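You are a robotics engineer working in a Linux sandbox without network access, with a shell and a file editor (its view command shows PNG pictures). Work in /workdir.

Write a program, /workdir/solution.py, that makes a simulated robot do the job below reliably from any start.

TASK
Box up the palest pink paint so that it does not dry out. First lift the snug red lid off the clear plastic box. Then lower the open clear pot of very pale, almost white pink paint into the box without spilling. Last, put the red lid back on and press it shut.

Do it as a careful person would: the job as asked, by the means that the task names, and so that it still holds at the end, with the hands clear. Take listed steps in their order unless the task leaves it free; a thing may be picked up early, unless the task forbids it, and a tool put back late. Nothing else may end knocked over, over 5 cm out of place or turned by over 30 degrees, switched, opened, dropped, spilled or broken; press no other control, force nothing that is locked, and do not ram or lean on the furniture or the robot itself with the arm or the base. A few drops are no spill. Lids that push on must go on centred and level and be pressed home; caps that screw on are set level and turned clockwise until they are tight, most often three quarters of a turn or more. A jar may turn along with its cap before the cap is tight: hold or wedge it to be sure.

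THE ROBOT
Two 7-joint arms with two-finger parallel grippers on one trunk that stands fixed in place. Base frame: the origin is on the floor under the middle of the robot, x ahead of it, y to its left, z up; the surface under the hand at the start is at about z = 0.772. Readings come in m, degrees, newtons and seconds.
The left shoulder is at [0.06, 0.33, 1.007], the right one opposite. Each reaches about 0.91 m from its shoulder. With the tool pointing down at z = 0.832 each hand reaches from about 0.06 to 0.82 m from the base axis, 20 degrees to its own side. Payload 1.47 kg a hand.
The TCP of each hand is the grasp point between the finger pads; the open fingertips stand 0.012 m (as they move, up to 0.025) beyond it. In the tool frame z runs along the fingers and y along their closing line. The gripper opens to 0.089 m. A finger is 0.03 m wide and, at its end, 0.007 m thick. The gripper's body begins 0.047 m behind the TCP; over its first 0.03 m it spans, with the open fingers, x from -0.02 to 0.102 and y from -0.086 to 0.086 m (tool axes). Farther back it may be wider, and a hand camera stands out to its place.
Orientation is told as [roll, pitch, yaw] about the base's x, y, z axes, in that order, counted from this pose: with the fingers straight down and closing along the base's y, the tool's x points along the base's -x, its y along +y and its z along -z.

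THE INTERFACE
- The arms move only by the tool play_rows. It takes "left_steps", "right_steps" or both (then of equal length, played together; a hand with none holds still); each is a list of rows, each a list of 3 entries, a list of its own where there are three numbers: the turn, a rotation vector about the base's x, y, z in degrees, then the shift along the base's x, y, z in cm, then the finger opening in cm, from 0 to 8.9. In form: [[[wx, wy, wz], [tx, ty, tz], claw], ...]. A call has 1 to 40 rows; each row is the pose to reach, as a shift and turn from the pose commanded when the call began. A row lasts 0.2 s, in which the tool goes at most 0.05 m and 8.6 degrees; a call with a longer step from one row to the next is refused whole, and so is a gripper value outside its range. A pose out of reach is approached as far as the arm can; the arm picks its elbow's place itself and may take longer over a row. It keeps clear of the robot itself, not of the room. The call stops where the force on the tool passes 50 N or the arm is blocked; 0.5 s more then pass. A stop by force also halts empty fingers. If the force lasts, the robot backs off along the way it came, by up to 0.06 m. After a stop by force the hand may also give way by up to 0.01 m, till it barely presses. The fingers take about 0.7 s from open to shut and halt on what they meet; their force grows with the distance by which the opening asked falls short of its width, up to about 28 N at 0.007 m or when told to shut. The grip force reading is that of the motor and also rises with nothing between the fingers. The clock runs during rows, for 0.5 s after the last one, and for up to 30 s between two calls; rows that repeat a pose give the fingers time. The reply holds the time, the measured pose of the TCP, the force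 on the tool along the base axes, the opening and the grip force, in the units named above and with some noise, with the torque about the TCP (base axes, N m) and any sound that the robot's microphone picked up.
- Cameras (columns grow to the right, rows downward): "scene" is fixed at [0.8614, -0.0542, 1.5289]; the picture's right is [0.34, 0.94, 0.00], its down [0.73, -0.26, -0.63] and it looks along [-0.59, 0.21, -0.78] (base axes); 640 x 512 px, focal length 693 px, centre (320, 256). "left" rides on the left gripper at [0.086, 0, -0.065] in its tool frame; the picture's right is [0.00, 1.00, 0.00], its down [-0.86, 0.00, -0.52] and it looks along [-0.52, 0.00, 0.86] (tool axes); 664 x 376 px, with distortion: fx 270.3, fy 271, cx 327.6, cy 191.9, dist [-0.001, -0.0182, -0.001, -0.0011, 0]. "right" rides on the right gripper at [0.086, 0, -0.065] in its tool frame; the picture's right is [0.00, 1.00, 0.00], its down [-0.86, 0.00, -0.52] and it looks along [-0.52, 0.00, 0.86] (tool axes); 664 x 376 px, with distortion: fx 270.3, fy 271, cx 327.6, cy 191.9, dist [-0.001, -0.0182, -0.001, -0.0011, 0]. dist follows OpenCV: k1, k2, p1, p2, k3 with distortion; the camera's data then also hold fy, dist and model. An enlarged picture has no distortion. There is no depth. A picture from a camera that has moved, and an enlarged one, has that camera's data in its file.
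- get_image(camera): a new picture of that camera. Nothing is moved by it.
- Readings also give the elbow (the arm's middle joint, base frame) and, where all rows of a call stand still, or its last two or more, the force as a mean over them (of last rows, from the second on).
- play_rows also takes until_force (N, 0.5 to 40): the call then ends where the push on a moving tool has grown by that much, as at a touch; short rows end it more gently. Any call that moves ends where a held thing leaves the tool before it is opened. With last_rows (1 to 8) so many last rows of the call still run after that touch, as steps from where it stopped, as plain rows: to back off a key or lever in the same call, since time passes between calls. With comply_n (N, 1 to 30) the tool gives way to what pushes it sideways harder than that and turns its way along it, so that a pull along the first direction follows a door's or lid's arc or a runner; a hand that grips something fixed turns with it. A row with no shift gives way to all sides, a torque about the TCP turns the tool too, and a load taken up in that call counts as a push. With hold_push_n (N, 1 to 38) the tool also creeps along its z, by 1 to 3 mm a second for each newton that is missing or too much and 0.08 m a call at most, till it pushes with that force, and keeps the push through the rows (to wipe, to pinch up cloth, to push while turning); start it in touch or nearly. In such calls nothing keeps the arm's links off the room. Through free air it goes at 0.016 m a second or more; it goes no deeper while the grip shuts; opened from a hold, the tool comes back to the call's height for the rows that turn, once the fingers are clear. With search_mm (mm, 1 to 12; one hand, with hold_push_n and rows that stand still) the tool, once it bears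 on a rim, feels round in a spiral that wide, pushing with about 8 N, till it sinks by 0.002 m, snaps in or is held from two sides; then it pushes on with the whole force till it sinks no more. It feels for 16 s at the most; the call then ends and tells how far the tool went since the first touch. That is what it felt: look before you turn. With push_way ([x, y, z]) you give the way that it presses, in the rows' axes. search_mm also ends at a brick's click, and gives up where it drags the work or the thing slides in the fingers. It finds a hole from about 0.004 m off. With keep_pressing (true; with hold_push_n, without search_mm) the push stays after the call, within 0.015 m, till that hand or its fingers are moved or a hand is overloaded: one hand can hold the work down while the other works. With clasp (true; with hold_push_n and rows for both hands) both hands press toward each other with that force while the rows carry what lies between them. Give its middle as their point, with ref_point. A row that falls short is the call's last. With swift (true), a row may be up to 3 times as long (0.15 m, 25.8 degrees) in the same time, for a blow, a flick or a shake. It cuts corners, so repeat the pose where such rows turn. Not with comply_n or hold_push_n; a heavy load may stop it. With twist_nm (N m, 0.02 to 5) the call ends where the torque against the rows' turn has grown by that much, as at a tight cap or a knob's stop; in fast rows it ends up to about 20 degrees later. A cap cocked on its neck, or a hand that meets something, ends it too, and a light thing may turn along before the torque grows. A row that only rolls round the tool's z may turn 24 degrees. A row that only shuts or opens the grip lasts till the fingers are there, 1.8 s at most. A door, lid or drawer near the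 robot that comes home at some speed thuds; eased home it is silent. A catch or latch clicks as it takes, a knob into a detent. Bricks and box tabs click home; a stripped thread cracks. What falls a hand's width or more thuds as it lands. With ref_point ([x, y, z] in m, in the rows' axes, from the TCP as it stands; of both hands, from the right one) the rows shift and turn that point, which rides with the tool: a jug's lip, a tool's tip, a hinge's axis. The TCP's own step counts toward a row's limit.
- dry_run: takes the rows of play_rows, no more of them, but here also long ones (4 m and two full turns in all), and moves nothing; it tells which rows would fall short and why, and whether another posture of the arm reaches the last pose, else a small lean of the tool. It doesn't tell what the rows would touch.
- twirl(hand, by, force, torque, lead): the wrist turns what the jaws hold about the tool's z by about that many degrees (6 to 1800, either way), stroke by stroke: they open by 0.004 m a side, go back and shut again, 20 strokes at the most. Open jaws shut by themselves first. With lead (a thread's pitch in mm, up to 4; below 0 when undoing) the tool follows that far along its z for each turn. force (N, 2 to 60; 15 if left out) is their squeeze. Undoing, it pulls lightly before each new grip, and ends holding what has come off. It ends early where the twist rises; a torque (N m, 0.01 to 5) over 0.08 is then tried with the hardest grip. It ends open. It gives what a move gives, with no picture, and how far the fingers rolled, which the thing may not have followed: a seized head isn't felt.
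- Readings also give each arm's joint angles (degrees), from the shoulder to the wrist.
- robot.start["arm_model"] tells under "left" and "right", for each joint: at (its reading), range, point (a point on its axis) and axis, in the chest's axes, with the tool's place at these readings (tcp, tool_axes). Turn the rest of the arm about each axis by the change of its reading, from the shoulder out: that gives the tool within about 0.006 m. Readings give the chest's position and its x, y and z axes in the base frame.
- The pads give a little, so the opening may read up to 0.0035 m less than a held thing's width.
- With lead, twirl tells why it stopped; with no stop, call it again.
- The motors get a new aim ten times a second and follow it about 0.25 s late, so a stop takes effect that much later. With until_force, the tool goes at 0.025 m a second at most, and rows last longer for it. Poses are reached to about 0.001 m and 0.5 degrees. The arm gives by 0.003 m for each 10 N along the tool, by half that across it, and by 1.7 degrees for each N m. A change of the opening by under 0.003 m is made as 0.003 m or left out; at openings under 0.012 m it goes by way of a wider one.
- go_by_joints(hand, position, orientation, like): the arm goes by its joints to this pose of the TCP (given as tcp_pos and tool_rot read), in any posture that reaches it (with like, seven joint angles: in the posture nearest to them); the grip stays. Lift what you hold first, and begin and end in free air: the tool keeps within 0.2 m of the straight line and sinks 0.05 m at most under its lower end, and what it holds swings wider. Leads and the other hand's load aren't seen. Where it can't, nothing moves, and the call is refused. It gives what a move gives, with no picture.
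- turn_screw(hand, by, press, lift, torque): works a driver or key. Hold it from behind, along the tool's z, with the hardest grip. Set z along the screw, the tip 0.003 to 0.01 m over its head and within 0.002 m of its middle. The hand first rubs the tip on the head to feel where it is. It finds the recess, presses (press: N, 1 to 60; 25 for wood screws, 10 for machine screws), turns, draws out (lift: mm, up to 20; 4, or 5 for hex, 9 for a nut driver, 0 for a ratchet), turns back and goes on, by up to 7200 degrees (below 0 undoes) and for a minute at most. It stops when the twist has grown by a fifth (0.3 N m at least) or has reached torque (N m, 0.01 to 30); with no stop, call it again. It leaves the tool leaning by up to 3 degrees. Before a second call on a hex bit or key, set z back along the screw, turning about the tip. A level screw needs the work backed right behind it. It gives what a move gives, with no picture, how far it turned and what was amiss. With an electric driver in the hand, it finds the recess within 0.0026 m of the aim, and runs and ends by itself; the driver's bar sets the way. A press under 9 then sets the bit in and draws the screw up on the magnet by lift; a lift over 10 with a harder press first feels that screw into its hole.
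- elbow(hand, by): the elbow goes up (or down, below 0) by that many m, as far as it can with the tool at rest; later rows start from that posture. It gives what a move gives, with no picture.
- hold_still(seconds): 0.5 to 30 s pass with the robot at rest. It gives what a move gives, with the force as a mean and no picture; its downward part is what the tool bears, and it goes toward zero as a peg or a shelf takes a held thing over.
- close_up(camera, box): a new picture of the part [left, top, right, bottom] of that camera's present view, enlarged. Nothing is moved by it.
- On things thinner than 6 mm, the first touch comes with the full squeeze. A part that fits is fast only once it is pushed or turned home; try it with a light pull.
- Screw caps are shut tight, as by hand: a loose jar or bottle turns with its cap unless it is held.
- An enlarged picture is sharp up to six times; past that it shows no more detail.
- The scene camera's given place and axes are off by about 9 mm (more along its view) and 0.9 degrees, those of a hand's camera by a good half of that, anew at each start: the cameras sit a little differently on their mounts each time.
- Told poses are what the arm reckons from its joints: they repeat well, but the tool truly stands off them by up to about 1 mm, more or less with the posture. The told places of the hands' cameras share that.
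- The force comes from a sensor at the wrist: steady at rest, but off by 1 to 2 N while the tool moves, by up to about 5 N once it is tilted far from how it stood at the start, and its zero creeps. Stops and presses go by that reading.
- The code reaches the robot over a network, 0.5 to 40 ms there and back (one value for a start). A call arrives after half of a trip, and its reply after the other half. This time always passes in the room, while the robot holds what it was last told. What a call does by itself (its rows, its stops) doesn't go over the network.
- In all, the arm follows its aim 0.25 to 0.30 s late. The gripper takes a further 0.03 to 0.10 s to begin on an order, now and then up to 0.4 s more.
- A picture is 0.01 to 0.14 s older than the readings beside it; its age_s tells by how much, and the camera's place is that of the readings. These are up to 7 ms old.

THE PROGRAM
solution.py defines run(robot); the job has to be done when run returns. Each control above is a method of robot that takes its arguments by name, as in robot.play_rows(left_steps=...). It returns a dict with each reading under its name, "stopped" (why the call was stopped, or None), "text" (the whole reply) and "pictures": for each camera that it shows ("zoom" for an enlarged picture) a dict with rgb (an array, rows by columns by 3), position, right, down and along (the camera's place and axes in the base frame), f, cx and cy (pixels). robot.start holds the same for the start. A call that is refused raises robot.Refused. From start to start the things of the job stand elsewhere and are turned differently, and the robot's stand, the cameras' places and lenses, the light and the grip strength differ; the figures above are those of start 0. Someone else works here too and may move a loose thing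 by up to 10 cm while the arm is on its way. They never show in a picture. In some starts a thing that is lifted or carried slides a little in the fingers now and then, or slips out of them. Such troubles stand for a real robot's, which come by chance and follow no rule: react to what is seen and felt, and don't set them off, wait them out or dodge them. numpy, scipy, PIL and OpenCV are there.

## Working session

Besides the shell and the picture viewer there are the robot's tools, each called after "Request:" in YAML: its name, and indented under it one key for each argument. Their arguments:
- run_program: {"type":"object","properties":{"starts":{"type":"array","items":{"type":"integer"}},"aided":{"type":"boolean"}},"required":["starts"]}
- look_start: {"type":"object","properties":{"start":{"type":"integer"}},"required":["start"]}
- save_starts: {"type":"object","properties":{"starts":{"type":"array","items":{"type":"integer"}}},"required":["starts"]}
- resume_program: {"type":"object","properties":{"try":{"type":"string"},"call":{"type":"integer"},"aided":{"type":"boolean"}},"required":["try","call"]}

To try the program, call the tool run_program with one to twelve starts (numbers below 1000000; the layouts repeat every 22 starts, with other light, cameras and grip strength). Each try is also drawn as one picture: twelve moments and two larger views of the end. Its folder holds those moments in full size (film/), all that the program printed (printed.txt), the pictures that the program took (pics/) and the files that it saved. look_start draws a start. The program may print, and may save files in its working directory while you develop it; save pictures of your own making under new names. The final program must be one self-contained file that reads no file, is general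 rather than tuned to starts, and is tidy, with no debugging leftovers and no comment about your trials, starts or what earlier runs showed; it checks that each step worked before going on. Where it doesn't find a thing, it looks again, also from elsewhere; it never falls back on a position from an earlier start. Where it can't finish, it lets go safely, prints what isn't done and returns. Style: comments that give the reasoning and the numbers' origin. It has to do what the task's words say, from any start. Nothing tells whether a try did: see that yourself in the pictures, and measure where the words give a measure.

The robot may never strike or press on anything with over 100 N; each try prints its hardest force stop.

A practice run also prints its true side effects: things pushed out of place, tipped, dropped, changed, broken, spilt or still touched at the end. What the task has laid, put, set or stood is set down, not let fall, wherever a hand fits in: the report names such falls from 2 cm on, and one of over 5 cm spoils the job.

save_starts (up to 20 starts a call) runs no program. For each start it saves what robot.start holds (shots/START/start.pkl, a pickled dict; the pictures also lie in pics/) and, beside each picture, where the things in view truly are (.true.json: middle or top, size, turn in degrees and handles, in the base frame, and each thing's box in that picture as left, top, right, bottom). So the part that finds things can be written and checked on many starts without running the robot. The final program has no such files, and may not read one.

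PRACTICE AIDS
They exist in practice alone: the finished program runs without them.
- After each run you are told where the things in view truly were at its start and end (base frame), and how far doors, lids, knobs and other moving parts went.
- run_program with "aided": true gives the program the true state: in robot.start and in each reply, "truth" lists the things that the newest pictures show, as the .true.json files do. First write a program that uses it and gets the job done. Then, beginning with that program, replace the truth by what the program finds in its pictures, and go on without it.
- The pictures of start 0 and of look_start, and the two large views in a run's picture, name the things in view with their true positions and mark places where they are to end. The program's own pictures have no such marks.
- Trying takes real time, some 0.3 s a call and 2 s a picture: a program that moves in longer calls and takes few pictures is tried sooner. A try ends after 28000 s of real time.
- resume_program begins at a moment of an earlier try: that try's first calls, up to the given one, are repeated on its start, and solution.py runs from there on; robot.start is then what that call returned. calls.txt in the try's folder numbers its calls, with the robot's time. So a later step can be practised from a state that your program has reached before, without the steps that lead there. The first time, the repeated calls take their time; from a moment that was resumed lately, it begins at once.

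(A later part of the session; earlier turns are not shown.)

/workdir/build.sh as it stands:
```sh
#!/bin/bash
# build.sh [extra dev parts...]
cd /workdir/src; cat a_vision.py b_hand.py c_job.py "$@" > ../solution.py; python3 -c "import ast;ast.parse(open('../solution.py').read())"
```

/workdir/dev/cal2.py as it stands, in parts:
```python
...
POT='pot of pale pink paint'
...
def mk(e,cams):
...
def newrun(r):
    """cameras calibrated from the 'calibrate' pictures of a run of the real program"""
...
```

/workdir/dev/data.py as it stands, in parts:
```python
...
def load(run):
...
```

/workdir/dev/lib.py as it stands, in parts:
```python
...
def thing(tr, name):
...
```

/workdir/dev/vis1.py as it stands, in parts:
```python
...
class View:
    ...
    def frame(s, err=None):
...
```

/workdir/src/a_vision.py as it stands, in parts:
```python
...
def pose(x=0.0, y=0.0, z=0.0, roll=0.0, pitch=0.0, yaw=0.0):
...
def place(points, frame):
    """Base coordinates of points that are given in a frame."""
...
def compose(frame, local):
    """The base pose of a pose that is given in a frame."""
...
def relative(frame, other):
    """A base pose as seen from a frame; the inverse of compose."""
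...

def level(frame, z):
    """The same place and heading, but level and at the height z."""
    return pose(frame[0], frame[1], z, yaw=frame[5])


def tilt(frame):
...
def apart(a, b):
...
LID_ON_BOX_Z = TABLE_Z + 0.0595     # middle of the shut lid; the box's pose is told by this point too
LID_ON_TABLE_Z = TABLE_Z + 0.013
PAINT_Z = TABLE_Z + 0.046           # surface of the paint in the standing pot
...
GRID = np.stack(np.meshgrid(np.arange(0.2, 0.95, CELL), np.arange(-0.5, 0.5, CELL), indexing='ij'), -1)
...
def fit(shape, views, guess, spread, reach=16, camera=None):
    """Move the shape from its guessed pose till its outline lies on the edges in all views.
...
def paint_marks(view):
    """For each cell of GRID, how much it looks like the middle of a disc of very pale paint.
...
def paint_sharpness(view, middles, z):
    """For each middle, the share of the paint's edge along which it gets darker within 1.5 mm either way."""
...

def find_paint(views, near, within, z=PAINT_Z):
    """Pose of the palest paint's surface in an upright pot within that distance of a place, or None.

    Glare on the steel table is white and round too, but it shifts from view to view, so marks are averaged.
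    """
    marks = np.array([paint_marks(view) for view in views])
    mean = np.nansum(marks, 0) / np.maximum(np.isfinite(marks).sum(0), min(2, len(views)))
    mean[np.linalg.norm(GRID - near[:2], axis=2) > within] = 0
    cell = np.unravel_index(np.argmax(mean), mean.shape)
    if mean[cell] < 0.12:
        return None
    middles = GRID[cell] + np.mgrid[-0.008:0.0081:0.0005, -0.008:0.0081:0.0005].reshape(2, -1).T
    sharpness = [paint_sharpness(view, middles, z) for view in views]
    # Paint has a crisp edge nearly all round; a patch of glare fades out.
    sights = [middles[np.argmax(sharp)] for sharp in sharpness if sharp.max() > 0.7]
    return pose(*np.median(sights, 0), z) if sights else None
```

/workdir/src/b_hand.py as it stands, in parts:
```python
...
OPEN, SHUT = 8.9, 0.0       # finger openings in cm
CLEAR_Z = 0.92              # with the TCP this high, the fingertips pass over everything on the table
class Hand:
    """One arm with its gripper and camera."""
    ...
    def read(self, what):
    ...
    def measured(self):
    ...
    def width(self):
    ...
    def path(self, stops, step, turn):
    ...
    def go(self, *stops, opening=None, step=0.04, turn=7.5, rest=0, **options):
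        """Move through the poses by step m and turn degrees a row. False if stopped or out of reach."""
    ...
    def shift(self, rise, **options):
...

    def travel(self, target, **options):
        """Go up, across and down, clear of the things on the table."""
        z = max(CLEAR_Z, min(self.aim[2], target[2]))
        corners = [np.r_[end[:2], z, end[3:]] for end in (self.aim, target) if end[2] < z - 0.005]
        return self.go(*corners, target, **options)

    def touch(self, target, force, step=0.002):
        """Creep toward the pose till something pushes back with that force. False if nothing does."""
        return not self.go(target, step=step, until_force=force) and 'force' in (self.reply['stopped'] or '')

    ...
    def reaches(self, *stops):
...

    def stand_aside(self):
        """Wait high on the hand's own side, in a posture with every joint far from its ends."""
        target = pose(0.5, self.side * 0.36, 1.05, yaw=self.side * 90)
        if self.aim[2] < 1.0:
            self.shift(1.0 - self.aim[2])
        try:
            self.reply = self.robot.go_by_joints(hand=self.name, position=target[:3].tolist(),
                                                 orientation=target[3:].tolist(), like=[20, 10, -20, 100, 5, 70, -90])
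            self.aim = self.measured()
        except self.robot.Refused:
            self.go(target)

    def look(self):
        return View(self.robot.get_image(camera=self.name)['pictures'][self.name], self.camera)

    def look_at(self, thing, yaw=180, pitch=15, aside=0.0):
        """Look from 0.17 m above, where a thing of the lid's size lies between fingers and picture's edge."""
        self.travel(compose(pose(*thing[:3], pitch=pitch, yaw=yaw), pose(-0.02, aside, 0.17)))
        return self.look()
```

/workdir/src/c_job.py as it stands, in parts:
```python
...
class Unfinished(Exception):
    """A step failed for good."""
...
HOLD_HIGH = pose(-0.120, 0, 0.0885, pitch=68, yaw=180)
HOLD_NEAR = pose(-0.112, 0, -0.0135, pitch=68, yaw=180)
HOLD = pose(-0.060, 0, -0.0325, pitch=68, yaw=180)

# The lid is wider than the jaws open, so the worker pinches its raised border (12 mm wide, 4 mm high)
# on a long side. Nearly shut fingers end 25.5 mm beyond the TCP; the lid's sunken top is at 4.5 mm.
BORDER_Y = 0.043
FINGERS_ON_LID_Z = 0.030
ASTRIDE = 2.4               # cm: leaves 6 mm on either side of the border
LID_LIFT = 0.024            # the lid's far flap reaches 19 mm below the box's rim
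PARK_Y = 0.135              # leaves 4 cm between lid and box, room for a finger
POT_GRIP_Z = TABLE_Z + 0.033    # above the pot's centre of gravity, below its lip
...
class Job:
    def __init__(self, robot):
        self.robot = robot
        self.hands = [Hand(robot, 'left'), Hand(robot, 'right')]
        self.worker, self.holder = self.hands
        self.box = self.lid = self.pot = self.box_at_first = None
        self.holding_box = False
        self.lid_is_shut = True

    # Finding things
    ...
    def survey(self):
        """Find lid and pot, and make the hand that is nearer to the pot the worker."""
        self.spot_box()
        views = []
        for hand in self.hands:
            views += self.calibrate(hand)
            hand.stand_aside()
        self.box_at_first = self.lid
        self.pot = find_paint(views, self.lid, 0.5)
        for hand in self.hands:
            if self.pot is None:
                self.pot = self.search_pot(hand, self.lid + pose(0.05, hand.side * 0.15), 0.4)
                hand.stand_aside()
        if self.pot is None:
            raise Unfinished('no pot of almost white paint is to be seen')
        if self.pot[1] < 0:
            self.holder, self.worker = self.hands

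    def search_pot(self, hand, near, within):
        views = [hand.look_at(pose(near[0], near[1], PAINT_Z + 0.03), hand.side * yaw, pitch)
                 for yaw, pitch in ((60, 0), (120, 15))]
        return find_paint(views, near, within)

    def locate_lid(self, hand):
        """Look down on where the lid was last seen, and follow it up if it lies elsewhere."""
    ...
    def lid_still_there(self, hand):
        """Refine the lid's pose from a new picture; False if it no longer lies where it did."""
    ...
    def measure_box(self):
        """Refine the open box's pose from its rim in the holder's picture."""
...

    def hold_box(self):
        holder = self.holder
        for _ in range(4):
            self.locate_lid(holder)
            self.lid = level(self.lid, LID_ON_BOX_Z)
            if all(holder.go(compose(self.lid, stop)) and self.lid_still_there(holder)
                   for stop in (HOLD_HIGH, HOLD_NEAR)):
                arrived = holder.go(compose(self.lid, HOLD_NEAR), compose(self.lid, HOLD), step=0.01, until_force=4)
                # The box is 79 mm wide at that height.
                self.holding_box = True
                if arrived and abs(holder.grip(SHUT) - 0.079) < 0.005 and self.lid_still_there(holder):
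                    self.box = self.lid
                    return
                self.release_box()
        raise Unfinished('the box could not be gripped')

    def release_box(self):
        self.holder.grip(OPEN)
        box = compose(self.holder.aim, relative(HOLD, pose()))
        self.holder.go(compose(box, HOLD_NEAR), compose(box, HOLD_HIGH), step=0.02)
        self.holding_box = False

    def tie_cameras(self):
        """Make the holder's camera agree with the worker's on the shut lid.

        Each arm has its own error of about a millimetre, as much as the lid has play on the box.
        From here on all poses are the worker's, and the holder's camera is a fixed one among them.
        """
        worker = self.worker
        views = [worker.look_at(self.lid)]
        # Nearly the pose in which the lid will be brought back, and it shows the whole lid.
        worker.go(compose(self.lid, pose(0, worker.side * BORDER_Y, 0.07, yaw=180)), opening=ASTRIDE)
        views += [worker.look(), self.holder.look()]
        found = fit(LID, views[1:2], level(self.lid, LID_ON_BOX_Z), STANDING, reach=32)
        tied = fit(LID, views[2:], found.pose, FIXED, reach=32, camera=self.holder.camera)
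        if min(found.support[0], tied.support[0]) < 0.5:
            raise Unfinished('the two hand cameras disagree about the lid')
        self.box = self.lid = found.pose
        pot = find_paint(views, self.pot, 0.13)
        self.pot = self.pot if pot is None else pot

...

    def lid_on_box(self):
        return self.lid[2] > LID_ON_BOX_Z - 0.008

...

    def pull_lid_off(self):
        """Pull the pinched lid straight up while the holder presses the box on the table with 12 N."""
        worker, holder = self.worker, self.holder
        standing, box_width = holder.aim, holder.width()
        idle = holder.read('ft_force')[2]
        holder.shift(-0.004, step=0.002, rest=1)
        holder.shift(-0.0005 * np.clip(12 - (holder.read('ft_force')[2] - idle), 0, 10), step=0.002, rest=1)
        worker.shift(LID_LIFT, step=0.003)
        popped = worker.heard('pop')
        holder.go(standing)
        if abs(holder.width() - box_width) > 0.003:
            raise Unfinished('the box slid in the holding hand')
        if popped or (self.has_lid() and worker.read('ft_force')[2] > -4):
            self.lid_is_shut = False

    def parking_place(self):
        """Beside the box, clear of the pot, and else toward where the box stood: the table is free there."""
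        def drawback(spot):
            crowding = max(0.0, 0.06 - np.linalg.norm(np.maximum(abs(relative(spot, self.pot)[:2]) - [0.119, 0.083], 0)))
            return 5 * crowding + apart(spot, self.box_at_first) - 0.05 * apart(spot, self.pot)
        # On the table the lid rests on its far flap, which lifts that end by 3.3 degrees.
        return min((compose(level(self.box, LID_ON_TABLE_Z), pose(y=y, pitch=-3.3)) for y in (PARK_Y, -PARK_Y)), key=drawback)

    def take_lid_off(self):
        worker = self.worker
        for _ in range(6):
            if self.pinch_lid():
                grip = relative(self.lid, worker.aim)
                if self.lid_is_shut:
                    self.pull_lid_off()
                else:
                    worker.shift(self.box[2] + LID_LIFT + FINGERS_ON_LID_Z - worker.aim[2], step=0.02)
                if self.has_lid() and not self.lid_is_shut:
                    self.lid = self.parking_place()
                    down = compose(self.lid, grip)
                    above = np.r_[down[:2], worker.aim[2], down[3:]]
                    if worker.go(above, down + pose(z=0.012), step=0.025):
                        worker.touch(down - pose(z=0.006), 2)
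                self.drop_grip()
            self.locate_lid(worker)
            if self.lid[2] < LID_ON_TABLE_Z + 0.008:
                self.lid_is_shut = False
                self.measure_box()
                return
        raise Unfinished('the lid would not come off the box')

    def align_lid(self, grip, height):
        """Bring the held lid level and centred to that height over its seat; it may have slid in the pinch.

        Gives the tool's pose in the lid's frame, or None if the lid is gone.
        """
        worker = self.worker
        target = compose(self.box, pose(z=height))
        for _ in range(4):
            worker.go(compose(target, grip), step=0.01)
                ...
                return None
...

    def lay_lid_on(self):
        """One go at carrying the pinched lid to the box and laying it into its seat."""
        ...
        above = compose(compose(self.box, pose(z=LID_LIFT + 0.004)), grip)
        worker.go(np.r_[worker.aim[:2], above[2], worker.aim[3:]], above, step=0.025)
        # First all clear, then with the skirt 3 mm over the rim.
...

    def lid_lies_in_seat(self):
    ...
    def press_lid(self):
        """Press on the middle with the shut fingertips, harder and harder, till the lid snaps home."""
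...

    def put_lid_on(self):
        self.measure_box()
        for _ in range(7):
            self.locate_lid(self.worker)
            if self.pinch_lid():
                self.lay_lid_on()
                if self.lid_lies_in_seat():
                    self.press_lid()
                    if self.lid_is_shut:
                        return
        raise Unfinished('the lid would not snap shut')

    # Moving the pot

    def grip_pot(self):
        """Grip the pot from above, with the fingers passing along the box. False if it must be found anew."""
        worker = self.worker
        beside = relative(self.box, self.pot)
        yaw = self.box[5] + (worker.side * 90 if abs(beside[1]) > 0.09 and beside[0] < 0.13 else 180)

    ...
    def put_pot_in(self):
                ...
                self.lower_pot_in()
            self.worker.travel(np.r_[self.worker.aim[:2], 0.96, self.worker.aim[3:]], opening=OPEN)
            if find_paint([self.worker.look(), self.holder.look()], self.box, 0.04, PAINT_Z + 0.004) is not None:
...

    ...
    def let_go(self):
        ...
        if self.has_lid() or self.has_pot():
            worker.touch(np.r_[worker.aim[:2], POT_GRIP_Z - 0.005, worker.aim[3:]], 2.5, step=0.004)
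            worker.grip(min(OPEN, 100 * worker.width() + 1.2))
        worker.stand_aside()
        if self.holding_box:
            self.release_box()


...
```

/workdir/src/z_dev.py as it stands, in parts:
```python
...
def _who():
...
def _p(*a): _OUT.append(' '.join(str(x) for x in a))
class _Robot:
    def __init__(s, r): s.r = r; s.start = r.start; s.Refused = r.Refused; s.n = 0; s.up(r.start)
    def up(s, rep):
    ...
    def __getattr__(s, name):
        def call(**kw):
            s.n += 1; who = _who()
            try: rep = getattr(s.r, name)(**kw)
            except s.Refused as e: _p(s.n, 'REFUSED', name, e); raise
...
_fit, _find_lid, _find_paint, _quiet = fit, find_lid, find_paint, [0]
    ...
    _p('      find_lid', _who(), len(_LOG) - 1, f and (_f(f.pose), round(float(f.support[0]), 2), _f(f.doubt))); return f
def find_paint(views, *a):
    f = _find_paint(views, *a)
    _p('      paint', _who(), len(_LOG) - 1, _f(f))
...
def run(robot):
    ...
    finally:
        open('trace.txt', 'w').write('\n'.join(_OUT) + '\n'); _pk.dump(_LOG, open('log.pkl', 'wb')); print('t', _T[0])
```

View /tmp/m.png

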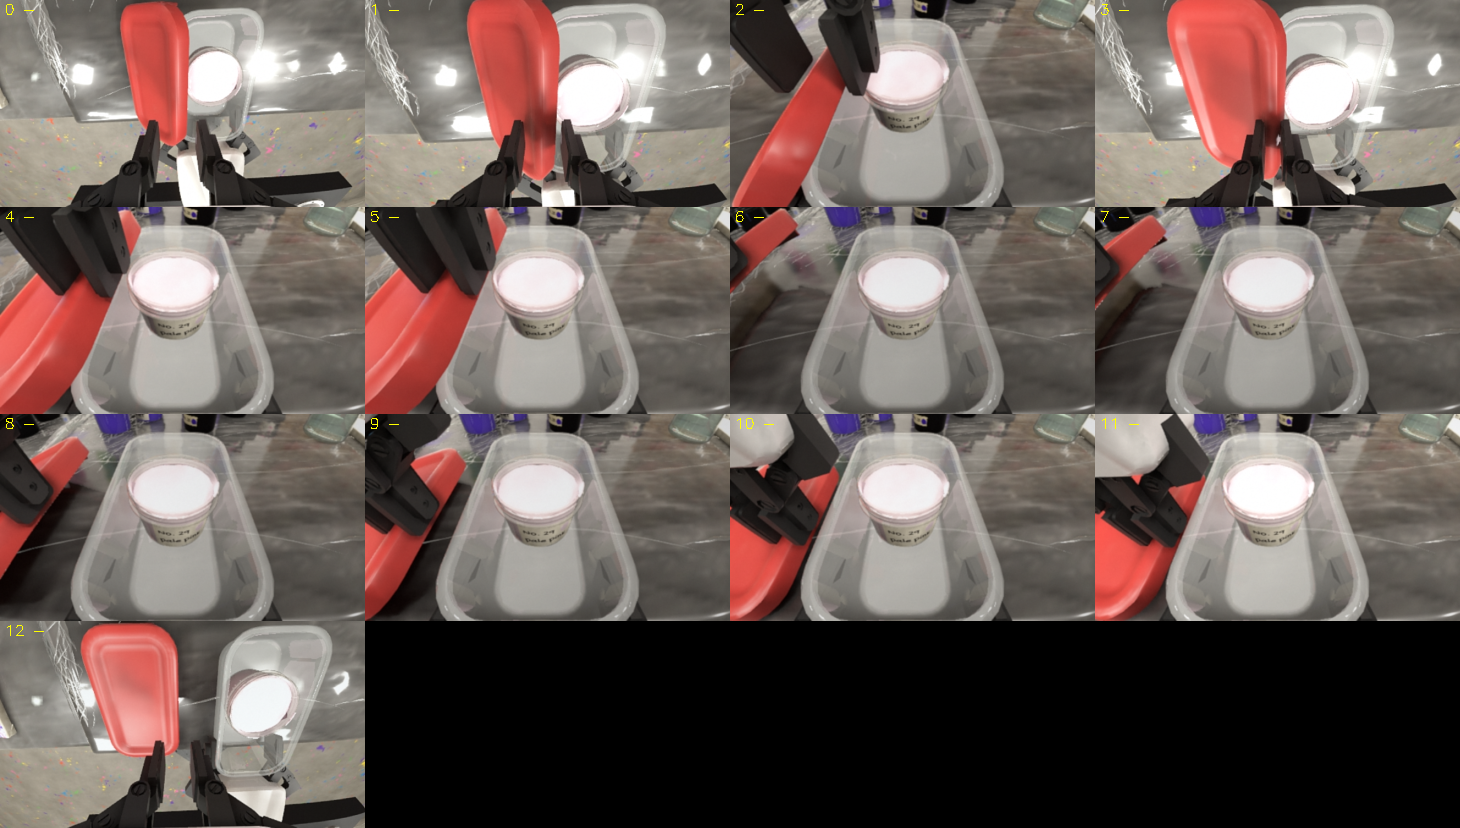

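```bash
cd /workdir; ls runs/022_start20/film; python3 - <<'E'
import cv2,glob,numpy as np
F=sorted(glob.glob('/workdir/runs/022_start20/film/*'))
print(F)
ims=[cv2.imread(f) for f in F]
cv2.imwrite('/tmp/m.png',np.hstack([cv2.resize(i,(640,512)) for i in ims[-4:-2]]))
E
```

```text
00_0s.png
01_13s.png
02_22s.png
03_37s.png
04_50s.png
05_61s.png
06_67s.png
07_78s.png
08_91s.png
09_105s.png
10_111s.png
11_121s.png
['/workdir/runs/022_start20/film/00_0s.png', '/workdir/runs/022_start20/film/01_13s.png', '/workdir/runs/022_start20/film/02_22s.png', '/workdir/runs/022_start20/film/03_37s.png', '/workdir/runs/022_start20/film/04_50s.png', '/workdir/runs/022_start20/film/05_61s.png', '/workdir/runs/022_start20/film/06_67s.png', '/workdir/runs/022_start20/film/07_78s.png', '/workdir/runs/022_start20/film/08_91s.png', '/workdir/runs/022_start20/film/09_105s.png', '/workdir/runs/022_start20/film/10_111s.png', '/workdir/runs/022_start20/film/11_121s.png']
```

View /tmp/m.png

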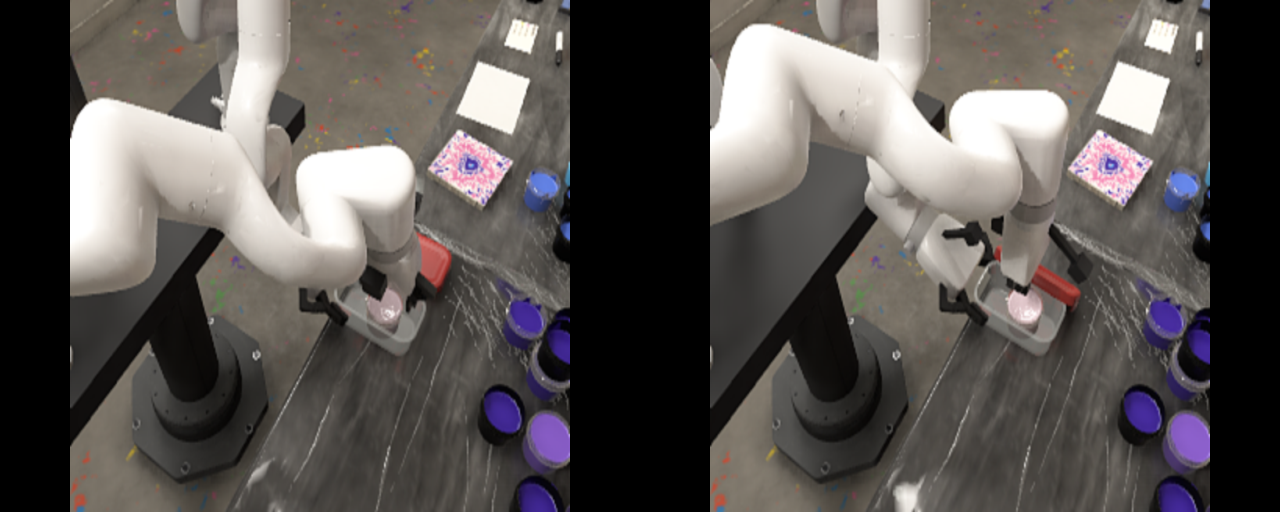

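```bash
cd /workdir; python3 - <<'E'
p='src/a_vision.py'; s=open(p).read()
i=s.index('def find_paint(')
s=s[:i]+'''def find_paint(views, near, within, z=PAINT_Z, witnesses=1):
    """Pose of the palest paint's surface in an upright pot within that distance of a place, or None.

    Glare and labels can be white and round too, but they shift from view to view. So the views vote,
    none with more than the 0.3 that paint gets, and a place that few of them show counts for less.
    """
    marks = np.array([paint_marks(view) for view in views])
    votes = np.nansum(np.minimum(marks, 0.3), 0) / (np.isfinite(marks).sum(0) + 1)
    votes[np.linalg.norm(GRID - near[:2], axis=2) > within] = -1
    cell = np.unravel_index(np.argmax(cv2.blur(votes, (3, 3))), votes.shape)
    if votes[cell] < 0.07:
        return None
    middles = GRID[cell] + np.mgrid[-0.008:0.0081:0.0005, -0.008:0.0081:0.0005].reshape(2, -1).T
    sharpness = [paint_sharpness(view, middles, z) for view in views]
    # Paint has a crisp edge nearly all round; a patch of glare fades out.
    sights = [middles[np.argmax(sharp)] for sharp in sharpness if sharp.max() > 0.7]
    return pose(*np.median(sights, 0), z) if len(sights) >= witnesses else None
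'''
open(p,'w').write(s)
E
cat > dev/p1.py <<'E'
from cal2 import *
import glob,os
runs=sys.argv[1:] or ['020_start3']+[os.path.basename(r) for r in sorted(glob.glob('/workdir/runs/021_*'))]
for r in runs:
    L,cams=newrun(r); V=cams['left'].views+cams['right'].views
    tp=[e['known'].get(POT) for e in L if e['known'].get(POT)][0]['centre']
    lid=cams['right'].fit.pose
    out=[]
    for name,vs,near,w,k in [('survey',V,lid,0.5,2),('L',V[:3],lid,.5,2),('R',V[3:],lid,.5,2)]+[(e['tag'][:6],[mk(e,cams)],np.array(tp),0.006,1) for e in L if e['tag']=='grip_pot'][:2]:
        f=find_paint(vs,near,w,witnesses=k); out.append('%s %s'%(name,None if f is None else np.round((f[:2]-tp[:2])*1000,1)))
    print(r,out)
E
cd dev; python3 p1.py
```

```text
020_start3 ['survey [-0.5 -0.5]', 'L [0. 0.]', 'R [-0.7 -1. ]', 'grip_p [-1.  0.]', 'grip_p [0.  0.5]']
021_start0 ['survey [0.  3.5]', 'L [0.  3.5]', 'R None', 'grip_p [0. 1.]', 'grip_p [1. 1.]']
021_start1 ['survey [1.  0.3]', 'L None', 'R [1.  0.3]', 'grip_p [1.5 2. ]', 'grip_p [1.5 2. ]']
021_start12 ['survey [1.  1.5]', 'L [0.5 1.5]', 'R None', 'grip_p [1.5 0. ]', 'grip_p [1.5 1. ]']
021_start15 ['survey [-0.5  1.5]', 'L [-0.5  2.5]', 'R [-0.5  0.8]', 'grip_p [0.  0.5]', 'grip_p [0.  0.5]']
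021_start16 ['survey [0. 0.]', 'L [0. 0.]', 'R None', 'grip_p [ 1.  -0.5]', 'grip_p [ 1. -1.]']
021_start2 ['survey [ 3.5 -1. ]', 'L None', 'R [ 4.3 -1.2]', 'grip_p [3. 0.]', 'grip_p [3.5 0. ]']
021_start20 ['survey [-0.5 -0.5]', 'L None', 'R None', 'grip_p [0.5 2.5]', 'grip_p [-0.5  1.5]']
021_start5 ['survey [ 2.  -0.2]', 'L [2.  0.3]', 'R [ 2.3 -0.7]', 'grip_p [0.  0.5]', 'grip_p [-0.5  0.5]']
021_start6 ['survey [2.3 0.5]', 'L [ 2.  -0.5]', 'R [2.5 3. ]']
021_start7 ['survey [1. 1.]', 'L [0. 1.]', 'R [2.3 0.3]', 'grip_p None']
```

```bash
cd /workdir; cp -r src /tmp/src_v1; python3 - <<'E'
def sub(s,a,b):
    assert s.count(a)==1,(s.count(a),a); return s.replace(a,b)
def between(s,a,b,new):
    i=s.index(a); j=s.index(b,i); return s[:i]+new+s[j:]
p='src/b_hand.py'; s=open(p).read()
s=between(s,'    def travel(','    def touch(','''    def drawn_in(self, target):
        """The pose, moved toward the shoulder if its wrist would be over 0.71 m from it, the arm's stretch."""
        wrist = place(np.array([0, 0, 0.26]), target) - [0.06, self.side * 0.33, 1.007]
        excess = 1 - np.sqrt(0.71 ** 2 - wrist[2] ** 2) / np.hypot(*wrist[:2])
        return target - pose(*(wrist[:2] * max(excess, 0)))

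    def travel(self, target, **options):
        """Go up, across and down, clear of the things on the table."""
        z = max(CLEAR_Z, min(self.aim[2], target[2]))
        corners = [self.drawn_in(at_height(end, z)) for end in (self.aim, target) if end[2] < z - 0.005]
        return self.go(*corners, target, **options)

''')
s=between(s,'    def stand_aside(','    def look(','''    def swing(self, target, posture):
        """Go to a high pose by the joints, to arrive near that posture. The tool may sag by 0.05 m on the way."""
        if self.aim[2] < 0.98:
            self.go(self.drawn_in(at_height(self.aim, 1.0)))
        try:
            self.reply = self.robot.go_by_joints(hand=self.name, position=target[:3].tolist(),
                                                 orientation=target[3:].tolist(), like=posture)
            self.aim = self.measured()
        except self.robot.Refused:
            self.go(target)

    def stand_aside(self):
        """Wait high on the hand's own side, with every joint far from its ends."""
        self.swing(pose(0.5, self.side * 0.36, 1.05, yaw=self.side * 90), [20, 10, -20, 100, 5, 70, -90])

''')
s=sub(s,"self.travel(compose(pose(*thing[:3], pitch=pitch, yaw=yaw), pose(-0.02, aside, 0.17)))",
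 "self.travel(self.drawn_in(compose(pose(*thing[:3], pitch=pitch, yaw=yaw), pose(-0.02, aside, 0.17))))")
open(p,'w').write(s)

p='src/a_vision.py'; s=open(p).read()
s=sub(s,'''def level(frame, z):''','''def at_height(frame, z):
    return np.r_[frame[:2], z, frame[3:]]


def level(frame, z):''')
open(p,'w').write(s)

p='src/c_job.py'; s=open(p).read()
s=sub(s,'''HOLD = pose(-0.060, 0, -0.0325, pitch=68, yaw=180)
''','''HOLD = pose(-0.060, 0, -0.0325, pitch=68, yaw=180)
HOLD_POSTURE = [57, -5, 6, 150, -97, 57, 140]   # elbow out and wrist bent, so that it can go straight in
''')
s=sub(s,'''        self.holding_box = False
        self.lid_is_shut = True
''','''        self.way_out = []       # while the box is held: the holder's poses from the grip back into the clear
        self.lid_is_shut = True
''')
s=sub(s,"self.pot = find_paint(views, self.lid, 0.5)","self.pot = find_paint(views, self.lid, 0.5, witnesses=2)")
s=sub(s,"        return find_paint(views, near, within)\n","        return find_paint(views, near, within, witnesses=2)\n")
s=between(s,'    def hold_box(','    def tie_cameras(','''    def hold_box(self):
        holder = self.holder
        for _ in range(4):
            self.locate_lid(holder)
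            self.lid = level(self.lid, LID_ON_BOX_Z)
            holder.swing(at_height(compose(self.lid, HOLD_HIGH), 1.0), HOLD_POSTURE)
            if all(holder.go(compose(self.lid, stop)) and self.lid_still_there(holder)
                   for stop in (HOLD_HIGH, HOLD_NEAR)):
                self.way_out = [compose(self.lid, stop) for stop in (HOLD, HOLD_NEAR, HOLD_HIGH)]
                arrived = holder.go(*self.way_out[1::-1], step=0.01, until_force=4)
                # The box is 79 mm wide at that height.
                if arrived and abs(holder.grip(SHUT) - 0.079) < 0.005 and self.lid_still_there(holder):
                    self.box = self.lid
                    return
                self.release_box()
            holder.stand_aside()
        raise Unfinished('the box could not be gripped')

    def release_box(self):
        self.holder.grip(OPEN)
        self.holder.go(*self.way_out[1:], step=0.02)
        self.way_out = []

    def make_room(self):
        """Slide the box away from a lid that lies so near that no finger fits between them."""
        side = self.worker.side
        gap = -side * relative(self.box, compose(self.lid, pose(y=side * BORDER_Y)))[1]
        missing = PARK_Y - BORDER_Y - gap
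        if gap > 0 and missing > 0.01:
            self.holder.go(self.holder.aim + pose(y=side * missing), step=0.008)
            self.box = self.box + pose(y=side * missing)
            self.measure_box()

''')
s=between(s,'    def lid_on_box(','    def pull_lid_off(','''    def lid_lies_on_table(self):
        return self.lid[2] < LID_ON_TABLE_Z + 0.008

    def lid_leans(self):
        return tilt(self.lid) > 15

    def has_lid(self):
        return self.worker.opening == SHUT and 0.007 < self.worker.width() < 0.023

    def drop_grip(self):
        """Open the fingers just off the lid's border and draw them up."""
        self.worker.grip(ASTRIDE - 0.2)
        self.worker.shift(0.03, step=0.015)

    def over_border(self, along, side):
        """The tool's pose astride a long side of the lid, that far from its middle."""
        if self.lid_leans():
            # Upright fingers take the high edge across its diagonal, 6 mm deep, and partly right it as they shut.
            edge = compose(self.lid, pose(along, side * BORDER_Y))
            return level(edge, edge[2] + 0.021) + pose(yaw=180)
        return compose(self.lid, pose(along, side * BORDER_Y, FINGERS_ON_LID_Z, yaw=180))

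    def pinch_lid(self):
        """Take the lid by its border from wherever it lies. False if that failed and it must be found anew."""
        worker = self.worker
        offset = relative(self.box, self.lid)[1]
        side = worker.side
        if self.lid_leans():
            side = np.sign(self.lid[3])
        elif self.lid_lies_on_table():
            self.make_room()
        elif abs(offset) > 0.005:
            side = -np.sign(offset)     # the other side overhangs the box and would tip at a touch
        # A loose lid hangs best from its middle; a shut one is pulled nearer to the holder, for less leverage.
        for along in (-0.03,) if self.lid_is_shut else (0.0, -0.025, -0.045):
            if worker.reaches(self.over_border(along, side) + pose(z=0.075)):
                break
        hover = self.over_border(along, side) + pose(z=0.05)
        if not (worker.travel(hover, opening=ASTRIDE + 0.8 * self.lid_leans()) and self.lid_still_there(worker)):
            return False
        grip = self.over_border(along, side)
        worker.go(grip + pose(z=0.009))
        # The fingers feel for the top of a lid that lies flat; a leaning one would give way.
        if self.lid_leans():
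            worker.touch(grip, 2.2)
        elif not worker.touch(grip - pose(z=0.008), 2.2):
            return False
        worker.grip(SHUT)
        if not self.has_lid():
            self.drop_grip()
            return False
        if self.lid_leans():
            self.lid = compose(worker.aim, relative(pose(along, side * BORDER_Y, FINGERS_ON_LID_Z, yaw=180), pose()))
        return True

''')
s=between(s,'    def parking_place(','    def align_lid(','''    def parking_place(self):
        """Beside the box: where the lid is already, else clear of the pot and toward where the box first stood."""
        def drawback(spot):
            # The lid's half size and the pot's radius add up to 119 x 83 mm; the fingers want 60 mm more.
            clearance = np.linalg.norm(np.maximum(abs(relative(spot, self.pot)[:2]) - [0.119, 0.083], 0))
            return 5 * max(0.06 - clearance, 0) + apart(spot, self.box_at_first) - 0.05 * apart(spot, self.pot)
        # On the table the lid rests on its far flap, which lifts that end by 3.3 degrees.
        spots = [compose(level(self.box, LID_ON_TABLE_Z), pose(y=y, pitch=-3.3)) for y in (PARK_Y, -PARK_Y)]
        if abs(relative(self.box, self.lid)[1]) > 0.055:
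            return min(spots, key=lambda spot: apart(spot, self.lid))
        return min(spots, key=drawback)

    def park_lid(self):
        """Lay the pinched lid beside the box; a push of 5 N lays a drooping one flat."""
        worker = self.worker
        down = compose(self.parking_place(), relative(self.lid, worker.aim))
        z = self.box[2] + LID_LIFT + FINGERS_ON_LID_Z
        if self.has_lid() and worker.go(at_height(worker.aim, z), at_height(down, z), down + pose(z=0.02), step=0.025):
            self.lid = self.parking_place()
            worker.touch(down - pose(z=0.006), 5, step=0.003)
        self.drop_grip()

    def take_lid_off(self):
        for _ in range(7):
            if self.pinch_lid():
                if not self.lid_is_shut or self.pull_lid_off():
                    self.park_lid()
                else:
                    self.drop_grip()
            self.locate_lid(self.worker)
            self.lid_is_shut &= apart(self.lid, self.box) < 0.005 and self.lid[2] < self.box[2] + 0.006
            if self.lid_lies_on_table():
                self.measure_box()
                return
        raise Unfinished('the lid would not come off the box')

''')
s=sub(s,'''        """Pull the pinched lid straight up while the holder presses the box on the table with 12 N."""''','''        """Pull the pinched lid straight up while the holder presses the box down with 12 N. True if it came off."""''')
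s=sub(s,'''        worker.shift(LID_LIFT, step=0.003)
        popped''','''        worker.shift(LID_LIFT, step=0.003)
        self.lid = self.lid + pose(z=LID_LIFT)
        popped''')
s=sub(s,'''        if popped or (self.has_lid() and worker.read('ft_force')[2] > -4):
            self.lid_is_shut = False
''','''        self.lid_is_shut = not (popped or (self.has_lid() and worker.read('ft_force')[2] > -4))
        return not self.lid_is_shut
''')
s=sub(s,'''            grip = relative(self.lid, worker.aim)
            if tilt(grip) > 20:
                return None
            error = relative(target, self.lid)
            if max(abs(error[:2])) < 0.0005 and abs(error[2]) < 0.0015 and tilt(error) < 1 and abs(error[5]) < 0.4:
                break''','''            grip = relative(self.lid, worker.measured())
            if tilt(grip) > 20:
                return None
            # What is left below these limits is put right on the way down.
            error = relative(target, self.lid)
            if max(abs(error[:3])) < 0.002 and tilt(error) < 1.5 and abs(error[5]) < 1.2:
                break''')
s=sub(s,"worker.go(np.r_[worker.aim[:2], above[2], worker.aim[3:]], above, step=0.025)","worker.go(at_height(worker.aim, above[2]), above, step=0.025)")
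s=between(s,'    def put_lid_on(','    # Moving the pot','''    def put_lid_on(self):
        self.measure_box()
        for _ in range(10):
            self.locate_lid(self.worker)
            leaned = self.lid_leans()
            if not self.pinch_lid():
                continue
            if leaned:
                self.park_lid()
                continue
            self.lay_lid_on()
            if self.lid_lies_in_seat():
                self.press_lid()
                if self.lid_is_shut:
                    return
        raise Unfinished('the lid would not snap shut')

''')
s=sub(s,"self.worker.travel(np.r_[self.worker.aim[:2], 0.96, self.worker.aim[3:]], opening=OPEN)","self.worker.go(self.worker.drawn_in(at_height(self.worker.aim, 0.96)))")
s=sub(s,"worker.touch(np.r_[worker.aim[:2], POT_GRIP_Z - 0.005, worker.aim[3:]], 2.5, step=0.004)","worker.touch(at_height(worker.aim, POT_GRIP_Z - 0.005), 2.5, step=0.004)")
s=sub(s,'''        if self.holding_box:
            self.release_box()''','''        if self.way_out:
            self.holder.go(self.way_out[0], step=0.008)     # takes the box back, if it was slid aside
            self.release_box()''')
open(p,'w').write(s)

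p='src/z_dev.py'; s=open(p).read()
s=sub(s,"def find_paint(views, *a):\n    f = _find_paint(views, *a)","def find_paint(views, *a, **k):\n    f = _find_paint(views, *a, **k)")
s=sub(s,"            s.n += 1; who = _who()\n","            _snap(s.n); s.n += 1; who = _who()\n")
s=sub(s,"class _Robot:","""_STATES, _JOB = {}, []
_init = Job.__init__
def _init2(self, robot): _init(self, robot); _JOB[:] = [self]
Job.__init__ = _init2
def _snap(n):
    if _JOB:
        import copy; j = _JOB[0]
        _STATES[n] = copy.deepcopy(dict({k: v for k, v in vars(j).items() if k not in ('robot', 'hands', 'worker', 'holder')}, worker=j.worker.name,
            hands={h.name: (h.aim, h.opening, h.camera.error) for h in j.hands}))
def restore(robot, run, n):
    st = dict(_pk.load(open('/workdir/runs/%s/states.pkl' % run, 'rb'))[n]); job = Job(robot); H = st.pop('hands'); w = st.pop('worker')
    for h in job.hands: h.aim, h.opening, h.camera.error = H[h.name]
    if w == 'right': job.holder, job.worker = job.hands
    vars(job).update(st); return job
class _Robot:""")
s=sub(s,"_pk.dump(_LOG, open('log.pkl', 'wb'));","_pk.dump(_LOG, open('log.pkl', 'wb')); _pk.dump(_STATES, open('states.pkl', 'wb'));")
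open(p,'w').write(s)
E
./build.sh z_dev.py; python3 - <<'E'
import sys; sys.path.insert(0,'/workdir')
import solution as S, numpy as np
class R: start={'right_tcp_pos':[0,0,1],'right_tool_rot':[0,0,0]}
h=S.Hand(R,'right')
for z in (.83,.885,.93,1.0):
    t=h.drawn_in(S.pose(.9,.1,z,yaw=180)); print(z,np.hypot(t[0]-.06,t[1]+.33))
t=h.drawn_in(S.pose(.9,.1,.98,pitch=15,yaw=180)); print(np.hypot(t[0]-.06,t[1]+.33))
print(S.place(np.array([0,0,.26]),S.pose(0,0,0,pitch=15,yaw=180)))
E
```

```text
0.83 0.7051319025544086
0.885 0.6964596183555798
0.93 0.6860109328574873
1.0 0.6633935483557252
0.7332239450645485
[-0.06729295  0.          0.25114071]
```

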